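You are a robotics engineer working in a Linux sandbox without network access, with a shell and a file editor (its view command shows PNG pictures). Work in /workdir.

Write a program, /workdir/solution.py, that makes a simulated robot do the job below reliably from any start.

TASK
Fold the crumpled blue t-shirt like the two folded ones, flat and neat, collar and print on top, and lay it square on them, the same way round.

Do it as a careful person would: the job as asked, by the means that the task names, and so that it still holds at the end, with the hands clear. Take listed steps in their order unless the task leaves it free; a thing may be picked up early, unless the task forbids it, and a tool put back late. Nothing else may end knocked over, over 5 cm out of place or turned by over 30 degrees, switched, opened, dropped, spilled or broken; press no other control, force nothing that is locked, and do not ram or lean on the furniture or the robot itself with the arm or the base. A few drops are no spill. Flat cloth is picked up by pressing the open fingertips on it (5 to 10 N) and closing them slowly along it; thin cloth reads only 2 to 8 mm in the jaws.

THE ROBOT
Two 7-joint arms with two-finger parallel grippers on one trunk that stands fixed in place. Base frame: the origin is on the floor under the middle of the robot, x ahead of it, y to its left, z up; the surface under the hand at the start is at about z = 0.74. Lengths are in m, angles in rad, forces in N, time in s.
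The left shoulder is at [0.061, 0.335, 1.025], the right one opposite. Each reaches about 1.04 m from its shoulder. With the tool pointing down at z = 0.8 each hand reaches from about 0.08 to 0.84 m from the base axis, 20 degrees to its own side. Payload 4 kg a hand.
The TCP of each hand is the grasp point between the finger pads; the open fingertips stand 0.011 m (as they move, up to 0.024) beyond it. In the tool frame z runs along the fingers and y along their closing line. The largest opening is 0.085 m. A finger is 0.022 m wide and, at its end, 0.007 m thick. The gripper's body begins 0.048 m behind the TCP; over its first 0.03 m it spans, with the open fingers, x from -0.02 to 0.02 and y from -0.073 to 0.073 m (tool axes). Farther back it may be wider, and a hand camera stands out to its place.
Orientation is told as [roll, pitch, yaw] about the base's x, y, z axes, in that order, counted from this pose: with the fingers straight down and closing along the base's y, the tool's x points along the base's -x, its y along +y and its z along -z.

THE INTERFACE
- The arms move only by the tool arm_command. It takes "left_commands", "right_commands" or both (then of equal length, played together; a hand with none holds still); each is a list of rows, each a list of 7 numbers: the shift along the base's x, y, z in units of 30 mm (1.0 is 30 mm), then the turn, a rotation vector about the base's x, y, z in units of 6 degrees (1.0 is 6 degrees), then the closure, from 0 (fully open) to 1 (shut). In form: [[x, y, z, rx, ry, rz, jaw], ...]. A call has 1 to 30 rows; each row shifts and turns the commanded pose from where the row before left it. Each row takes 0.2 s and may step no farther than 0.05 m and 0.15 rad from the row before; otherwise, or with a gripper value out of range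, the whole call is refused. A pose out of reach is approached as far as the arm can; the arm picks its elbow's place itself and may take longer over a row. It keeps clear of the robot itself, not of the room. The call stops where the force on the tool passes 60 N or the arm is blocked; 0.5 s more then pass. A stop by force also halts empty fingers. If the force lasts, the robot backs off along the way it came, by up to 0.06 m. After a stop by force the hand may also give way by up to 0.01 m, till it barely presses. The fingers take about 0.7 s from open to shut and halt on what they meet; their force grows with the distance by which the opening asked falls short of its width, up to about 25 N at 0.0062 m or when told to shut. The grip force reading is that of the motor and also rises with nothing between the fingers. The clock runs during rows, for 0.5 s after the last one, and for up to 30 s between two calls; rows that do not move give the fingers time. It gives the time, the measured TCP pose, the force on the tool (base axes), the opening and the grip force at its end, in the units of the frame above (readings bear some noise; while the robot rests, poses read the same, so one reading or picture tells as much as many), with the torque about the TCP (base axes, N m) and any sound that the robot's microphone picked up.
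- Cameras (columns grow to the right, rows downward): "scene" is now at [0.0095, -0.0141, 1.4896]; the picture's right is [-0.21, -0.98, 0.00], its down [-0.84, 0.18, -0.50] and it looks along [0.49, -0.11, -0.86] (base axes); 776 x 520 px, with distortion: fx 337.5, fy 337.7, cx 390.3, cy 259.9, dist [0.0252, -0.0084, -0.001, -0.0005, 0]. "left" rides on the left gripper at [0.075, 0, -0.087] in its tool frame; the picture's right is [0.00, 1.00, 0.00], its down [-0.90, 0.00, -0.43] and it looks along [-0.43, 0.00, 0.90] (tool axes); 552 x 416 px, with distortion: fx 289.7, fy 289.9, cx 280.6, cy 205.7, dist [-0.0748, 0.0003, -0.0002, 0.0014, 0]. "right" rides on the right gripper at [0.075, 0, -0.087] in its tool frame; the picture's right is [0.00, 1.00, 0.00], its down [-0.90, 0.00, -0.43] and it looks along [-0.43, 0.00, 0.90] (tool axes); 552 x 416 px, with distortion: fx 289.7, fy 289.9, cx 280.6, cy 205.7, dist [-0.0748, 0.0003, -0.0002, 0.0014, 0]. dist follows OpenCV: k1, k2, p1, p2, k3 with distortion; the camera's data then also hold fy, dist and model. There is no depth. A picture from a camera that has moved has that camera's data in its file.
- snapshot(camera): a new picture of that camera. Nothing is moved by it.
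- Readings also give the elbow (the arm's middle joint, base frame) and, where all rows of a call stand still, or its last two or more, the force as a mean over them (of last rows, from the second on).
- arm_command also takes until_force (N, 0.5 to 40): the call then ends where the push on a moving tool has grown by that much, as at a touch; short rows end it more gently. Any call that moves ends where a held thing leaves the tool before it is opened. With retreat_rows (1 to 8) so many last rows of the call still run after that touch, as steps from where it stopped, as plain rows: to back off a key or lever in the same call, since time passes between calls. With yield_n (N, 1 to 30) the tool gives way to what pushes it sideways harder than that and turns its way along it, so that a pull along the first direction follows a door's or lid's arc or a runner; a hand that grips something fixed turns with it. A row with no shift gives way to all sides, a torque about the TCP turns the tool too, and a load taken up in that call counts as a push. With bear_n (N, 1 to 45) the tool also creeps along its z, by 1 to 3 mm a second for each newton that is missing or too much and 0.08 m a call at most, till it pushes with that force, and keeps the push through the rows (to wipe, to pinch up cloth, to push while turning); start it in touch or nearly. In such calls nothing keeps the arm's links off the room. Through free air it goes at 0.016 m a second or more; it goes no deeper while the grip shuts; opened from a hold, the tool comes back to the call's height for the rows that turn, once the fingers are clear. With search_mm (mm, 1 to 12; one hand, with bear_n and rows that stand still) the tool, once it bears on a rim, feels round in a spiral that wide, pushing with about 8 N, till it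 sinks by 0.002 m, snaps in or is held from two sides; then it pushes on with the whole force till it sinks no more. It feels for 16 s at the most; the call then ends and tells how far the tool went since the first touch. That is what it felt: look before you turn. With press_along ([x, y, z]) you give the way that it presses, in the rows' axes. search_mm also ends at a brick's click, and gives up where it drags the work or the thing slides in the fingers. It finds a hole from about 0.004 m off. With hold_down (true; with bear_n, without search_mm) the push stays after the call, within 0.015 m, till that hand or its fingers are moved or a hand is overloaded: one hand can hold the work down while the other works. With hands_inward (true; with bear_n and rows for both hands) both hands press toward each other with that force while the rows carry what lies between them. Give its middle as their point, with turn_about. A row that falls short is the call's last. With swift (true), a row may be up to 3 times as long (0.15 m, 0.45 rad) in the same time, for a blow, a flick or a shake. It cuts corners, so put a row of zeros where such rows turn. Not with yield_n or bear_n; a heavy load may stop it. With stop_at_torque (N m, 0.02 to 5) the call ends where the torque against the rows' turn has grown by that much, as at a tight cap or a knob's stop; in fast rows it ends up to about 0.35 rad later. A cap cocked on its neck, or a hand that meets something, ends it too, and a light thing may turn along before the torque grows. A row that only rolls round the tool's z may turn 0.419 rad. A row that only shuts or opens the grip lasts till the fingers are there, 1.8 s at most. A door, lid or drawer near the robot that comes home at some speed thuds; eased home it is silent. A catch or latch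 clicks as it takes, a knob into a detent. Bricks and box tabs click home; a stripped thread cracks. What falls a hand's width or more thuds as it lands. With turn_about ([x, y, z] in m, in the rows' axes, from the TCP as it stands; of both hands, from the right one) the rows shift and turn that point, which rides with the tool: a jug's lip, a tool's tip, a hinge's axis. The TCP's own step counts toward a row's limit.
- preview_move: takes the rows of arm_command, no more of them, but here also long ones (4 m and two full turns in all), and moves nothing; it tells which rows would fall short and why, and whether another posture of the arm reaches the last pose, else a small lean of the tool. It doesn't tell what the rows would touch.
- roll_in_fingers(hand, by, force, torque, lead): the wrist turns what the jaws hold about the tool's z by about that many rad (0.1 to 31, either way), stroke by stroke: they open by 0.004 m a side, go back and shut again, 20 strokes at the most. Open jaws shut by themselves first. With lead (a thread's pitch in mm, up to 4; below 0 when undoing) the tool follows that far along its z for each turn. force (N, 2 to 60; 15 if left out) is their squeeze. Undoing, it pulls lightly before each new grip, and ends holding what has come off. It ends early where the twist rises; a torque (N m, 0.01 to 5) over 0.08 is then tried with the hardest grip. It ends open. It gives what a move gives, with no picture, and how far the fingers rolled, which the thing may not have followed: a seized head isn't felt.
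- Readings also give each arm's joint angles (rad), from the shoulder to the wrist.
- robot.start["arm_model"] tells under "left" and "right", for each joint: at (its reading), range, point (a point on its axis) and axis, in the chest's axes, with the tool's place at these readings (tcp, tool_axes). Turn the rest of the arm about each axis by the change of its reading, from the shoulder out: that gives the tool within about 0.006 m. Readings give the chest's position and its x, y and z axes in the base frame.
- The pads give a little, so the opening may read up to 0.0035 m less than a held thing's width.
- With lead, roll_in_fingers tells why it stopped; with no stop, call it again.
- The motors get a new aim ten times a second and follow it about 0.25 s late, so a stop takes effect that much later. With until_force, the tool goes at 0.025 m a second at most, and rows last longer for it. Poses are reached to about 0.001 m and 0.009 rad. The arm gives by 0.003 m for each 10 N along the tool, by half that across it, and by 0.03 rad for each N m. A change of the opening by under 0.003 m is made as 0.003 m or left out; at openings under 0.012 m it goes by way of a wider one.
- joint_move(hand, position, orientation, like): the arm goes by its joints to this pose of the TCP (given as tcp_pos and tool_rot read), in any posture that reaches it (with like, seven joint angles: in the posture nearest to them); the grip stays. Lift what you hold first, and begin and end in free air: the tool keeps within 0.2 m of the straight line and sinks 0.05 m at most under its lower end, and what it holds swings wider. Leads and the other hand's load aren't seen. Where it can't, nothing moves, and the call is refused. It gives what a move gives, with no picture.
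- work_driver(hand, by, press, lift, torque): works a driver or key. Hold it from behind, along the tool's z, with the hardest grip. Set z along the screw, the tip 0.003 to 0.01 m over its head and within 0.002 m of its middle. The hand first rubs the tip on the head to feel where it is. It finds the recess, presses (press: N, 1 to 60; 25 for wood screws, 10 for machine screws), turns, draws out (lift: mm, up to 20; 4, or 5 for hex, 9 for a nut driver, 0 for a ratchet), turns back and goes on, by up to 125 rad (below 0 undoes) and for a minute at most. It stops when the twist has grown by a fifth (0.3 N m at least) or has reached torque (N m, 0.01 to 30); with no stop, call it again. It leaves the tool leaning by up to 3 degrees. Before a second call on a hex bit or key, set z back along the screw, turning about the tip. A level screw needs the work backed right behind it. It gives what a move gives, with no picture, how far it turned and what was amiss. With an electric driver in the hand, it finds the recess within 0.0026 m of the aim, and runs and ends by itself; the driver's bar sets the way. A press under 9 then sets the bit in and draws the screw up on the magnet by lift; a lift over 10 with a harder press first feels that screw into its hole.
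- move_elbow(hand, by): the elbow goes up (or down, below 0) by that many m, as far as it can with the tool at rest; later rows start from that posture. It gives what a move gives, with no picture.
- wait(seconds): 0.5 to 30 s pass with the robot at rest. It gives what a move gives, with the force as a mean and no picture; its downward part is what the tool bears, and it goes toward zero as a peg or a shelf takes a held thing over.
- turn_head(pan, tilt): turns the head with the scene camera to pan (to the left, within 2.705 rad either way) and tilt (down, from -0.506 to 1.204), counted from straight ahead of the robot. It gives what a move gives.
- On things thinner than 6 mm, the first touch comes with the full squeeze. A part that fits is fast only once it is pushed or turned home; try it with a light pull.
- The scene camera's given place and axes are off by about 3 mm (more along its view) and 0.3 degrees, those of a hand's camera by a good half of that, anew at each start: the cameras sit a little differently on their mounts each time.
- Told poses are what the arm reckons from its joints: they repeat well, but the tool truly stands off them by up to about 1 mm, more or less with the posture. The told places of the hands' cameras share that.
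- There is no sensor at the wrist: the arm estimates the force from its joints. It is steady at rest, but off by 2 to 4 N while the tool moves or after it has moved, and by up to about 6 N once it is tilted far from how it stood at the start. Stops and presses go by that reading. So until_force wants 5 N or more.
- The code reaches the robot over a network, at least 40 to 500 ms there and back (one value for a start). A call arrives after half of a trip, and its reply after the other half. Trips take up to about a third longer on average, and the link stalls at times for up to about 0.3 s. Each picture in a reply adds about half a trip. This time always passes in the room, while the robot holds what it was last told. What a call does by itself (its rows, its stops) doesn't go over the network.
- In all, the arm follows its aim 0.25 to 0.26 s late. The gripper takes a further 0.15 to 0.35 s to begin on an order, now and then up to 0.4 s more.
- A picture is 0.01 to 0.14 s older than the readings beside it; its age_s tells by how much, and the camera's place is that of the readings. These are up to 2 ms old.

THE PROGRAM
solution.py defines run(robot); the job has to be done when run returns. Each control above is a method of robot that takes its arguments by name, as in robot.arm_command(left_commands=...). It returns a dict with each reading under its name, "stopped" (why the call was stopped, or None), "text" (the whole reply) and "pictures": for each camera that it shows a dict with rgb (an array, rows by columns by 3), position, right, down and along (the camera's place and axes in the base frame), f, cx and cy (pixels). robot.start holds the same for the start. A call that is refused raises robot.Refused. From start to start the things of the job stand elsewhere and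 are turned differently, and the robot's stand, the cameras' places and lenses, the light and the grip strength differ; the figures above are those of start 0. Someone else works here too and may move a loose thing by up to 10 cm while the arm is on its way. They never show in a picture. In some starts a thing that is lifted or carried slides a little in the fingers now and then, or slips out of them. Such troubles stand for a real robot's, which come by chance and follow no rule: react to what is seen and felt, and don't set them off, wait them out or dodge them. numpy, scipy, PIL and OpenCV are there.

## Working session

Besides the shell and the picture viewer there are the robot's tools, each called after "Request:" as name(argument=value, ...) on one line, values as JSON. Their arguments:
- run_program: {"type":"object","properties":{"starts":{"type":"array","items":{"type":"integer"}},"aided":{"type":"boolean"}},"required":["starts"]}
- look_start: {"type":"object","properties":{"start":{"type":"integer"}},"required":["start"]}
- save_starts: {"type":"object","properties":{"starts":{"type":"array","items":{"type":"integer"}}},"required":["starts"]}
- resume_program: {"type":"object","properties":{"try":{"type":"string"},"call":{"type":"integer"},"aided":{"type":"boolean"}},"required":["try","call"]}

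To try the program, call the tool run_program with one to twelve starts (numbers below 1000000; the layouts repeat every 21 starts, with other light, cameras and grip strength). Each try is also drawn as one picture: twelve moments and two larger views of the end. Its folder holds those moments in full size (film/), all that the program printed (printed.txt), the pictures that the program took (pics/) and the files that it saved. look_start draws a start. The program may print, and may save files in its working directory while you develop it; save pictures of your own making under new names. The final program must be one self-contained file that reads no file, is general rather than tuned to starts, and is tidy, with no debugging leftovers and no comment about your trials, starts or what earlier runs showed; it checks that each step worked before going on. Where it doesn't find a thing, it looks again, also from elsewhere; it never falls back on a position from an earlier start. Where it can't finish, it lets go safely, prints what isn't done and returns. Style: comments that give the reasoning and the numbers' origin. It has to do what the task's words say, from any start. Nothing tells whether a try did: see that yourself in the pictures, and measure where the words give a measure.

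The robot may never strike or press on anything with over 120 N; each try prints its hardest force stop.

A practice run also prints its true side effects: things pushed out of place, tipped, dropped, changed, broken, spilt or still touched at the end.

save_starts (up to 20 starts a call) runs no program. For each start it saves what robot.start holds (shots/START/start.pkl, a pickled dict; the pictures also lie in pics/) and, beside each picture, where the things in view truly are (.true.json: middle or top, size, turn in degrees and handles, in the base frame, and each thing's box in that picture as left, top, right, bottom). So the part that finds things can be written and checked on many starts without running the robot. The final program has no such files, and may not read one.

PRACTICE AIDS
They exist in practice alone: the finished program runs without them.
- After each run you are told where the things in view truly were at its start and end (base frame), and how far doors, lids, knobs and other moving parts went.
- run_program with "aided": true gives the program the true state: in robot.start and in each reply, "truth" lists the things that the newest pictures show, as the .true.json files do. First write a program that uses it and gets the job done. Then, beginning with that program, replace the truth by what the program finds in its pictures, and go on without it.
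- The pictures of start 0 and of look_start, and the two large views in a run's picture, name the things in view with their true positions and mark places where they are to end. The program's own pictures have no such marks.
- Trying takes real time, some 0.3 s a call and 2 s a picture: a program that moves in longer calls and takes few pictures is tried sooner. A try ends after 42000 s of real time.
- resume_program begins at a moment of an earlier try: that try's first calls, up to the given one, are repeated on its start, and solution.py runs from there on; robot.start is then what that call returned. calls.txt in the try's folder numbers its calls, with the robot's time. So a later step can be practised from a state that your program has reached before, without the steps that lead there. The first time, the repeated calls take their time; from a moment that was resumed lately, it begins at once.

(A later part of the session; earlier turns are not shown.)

View /workdir/dev/m.jpg

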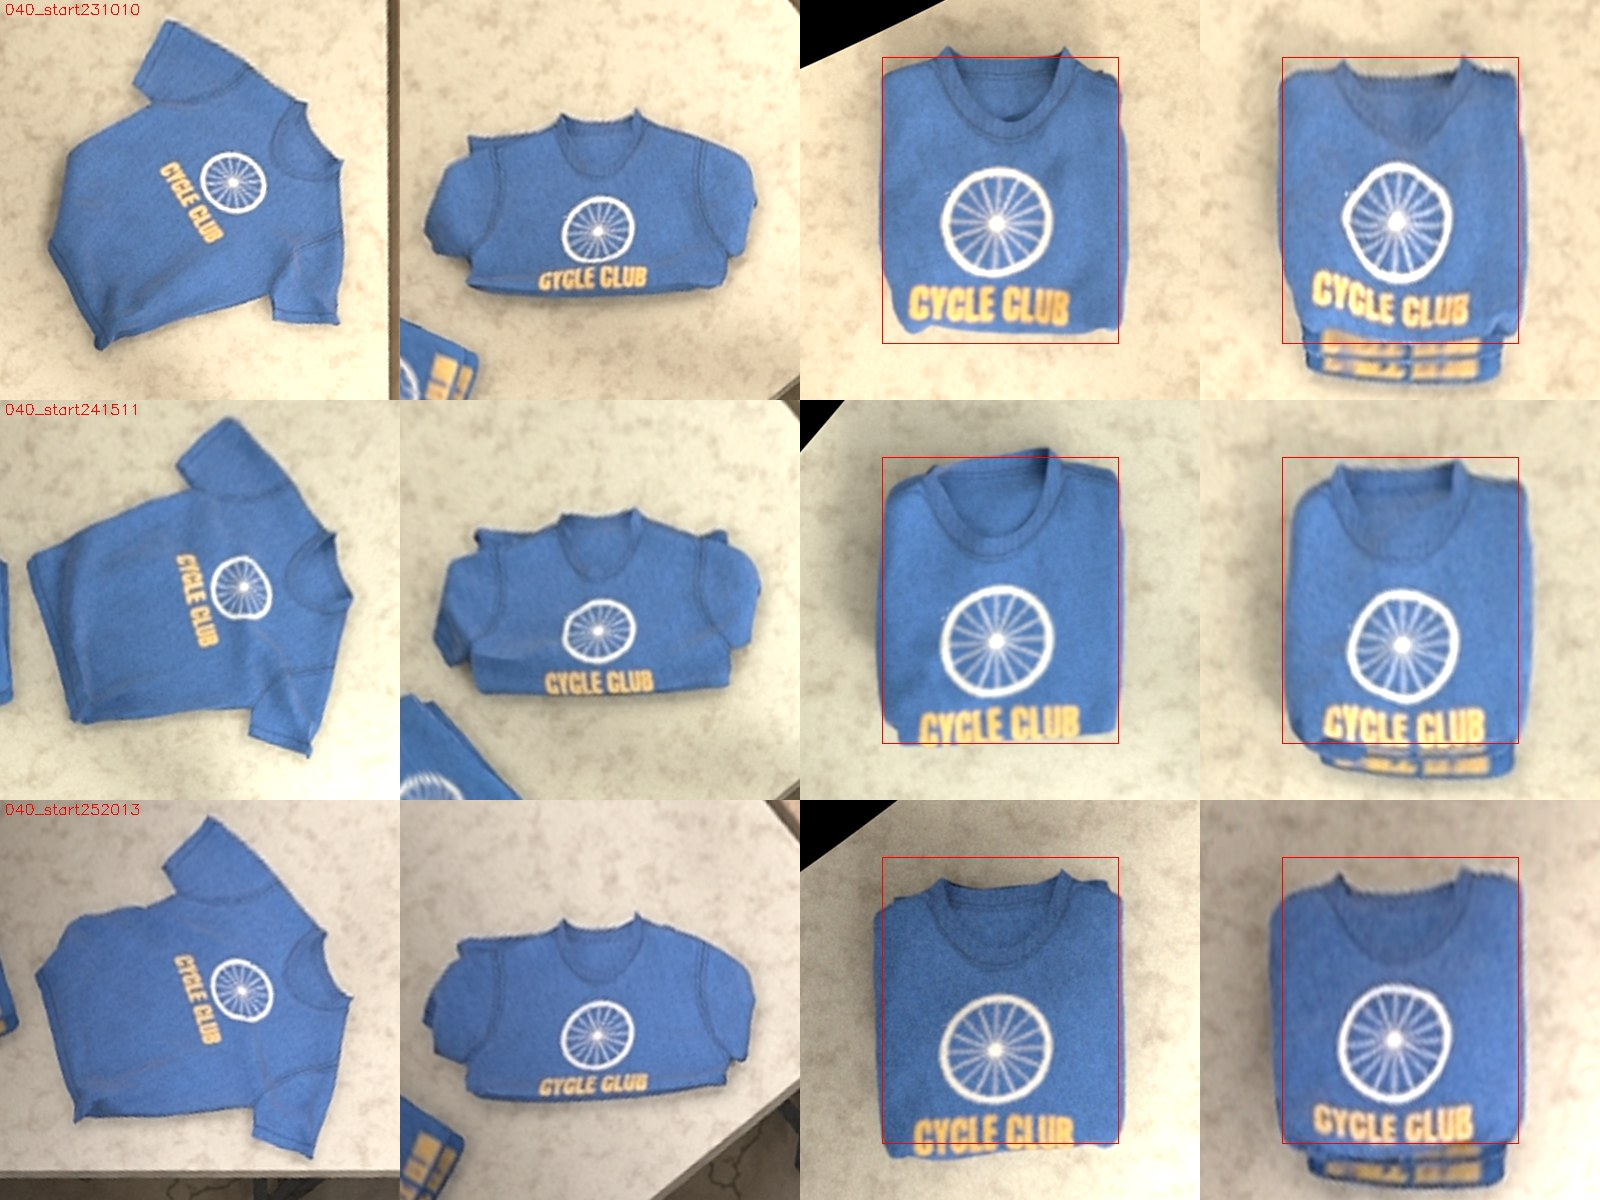

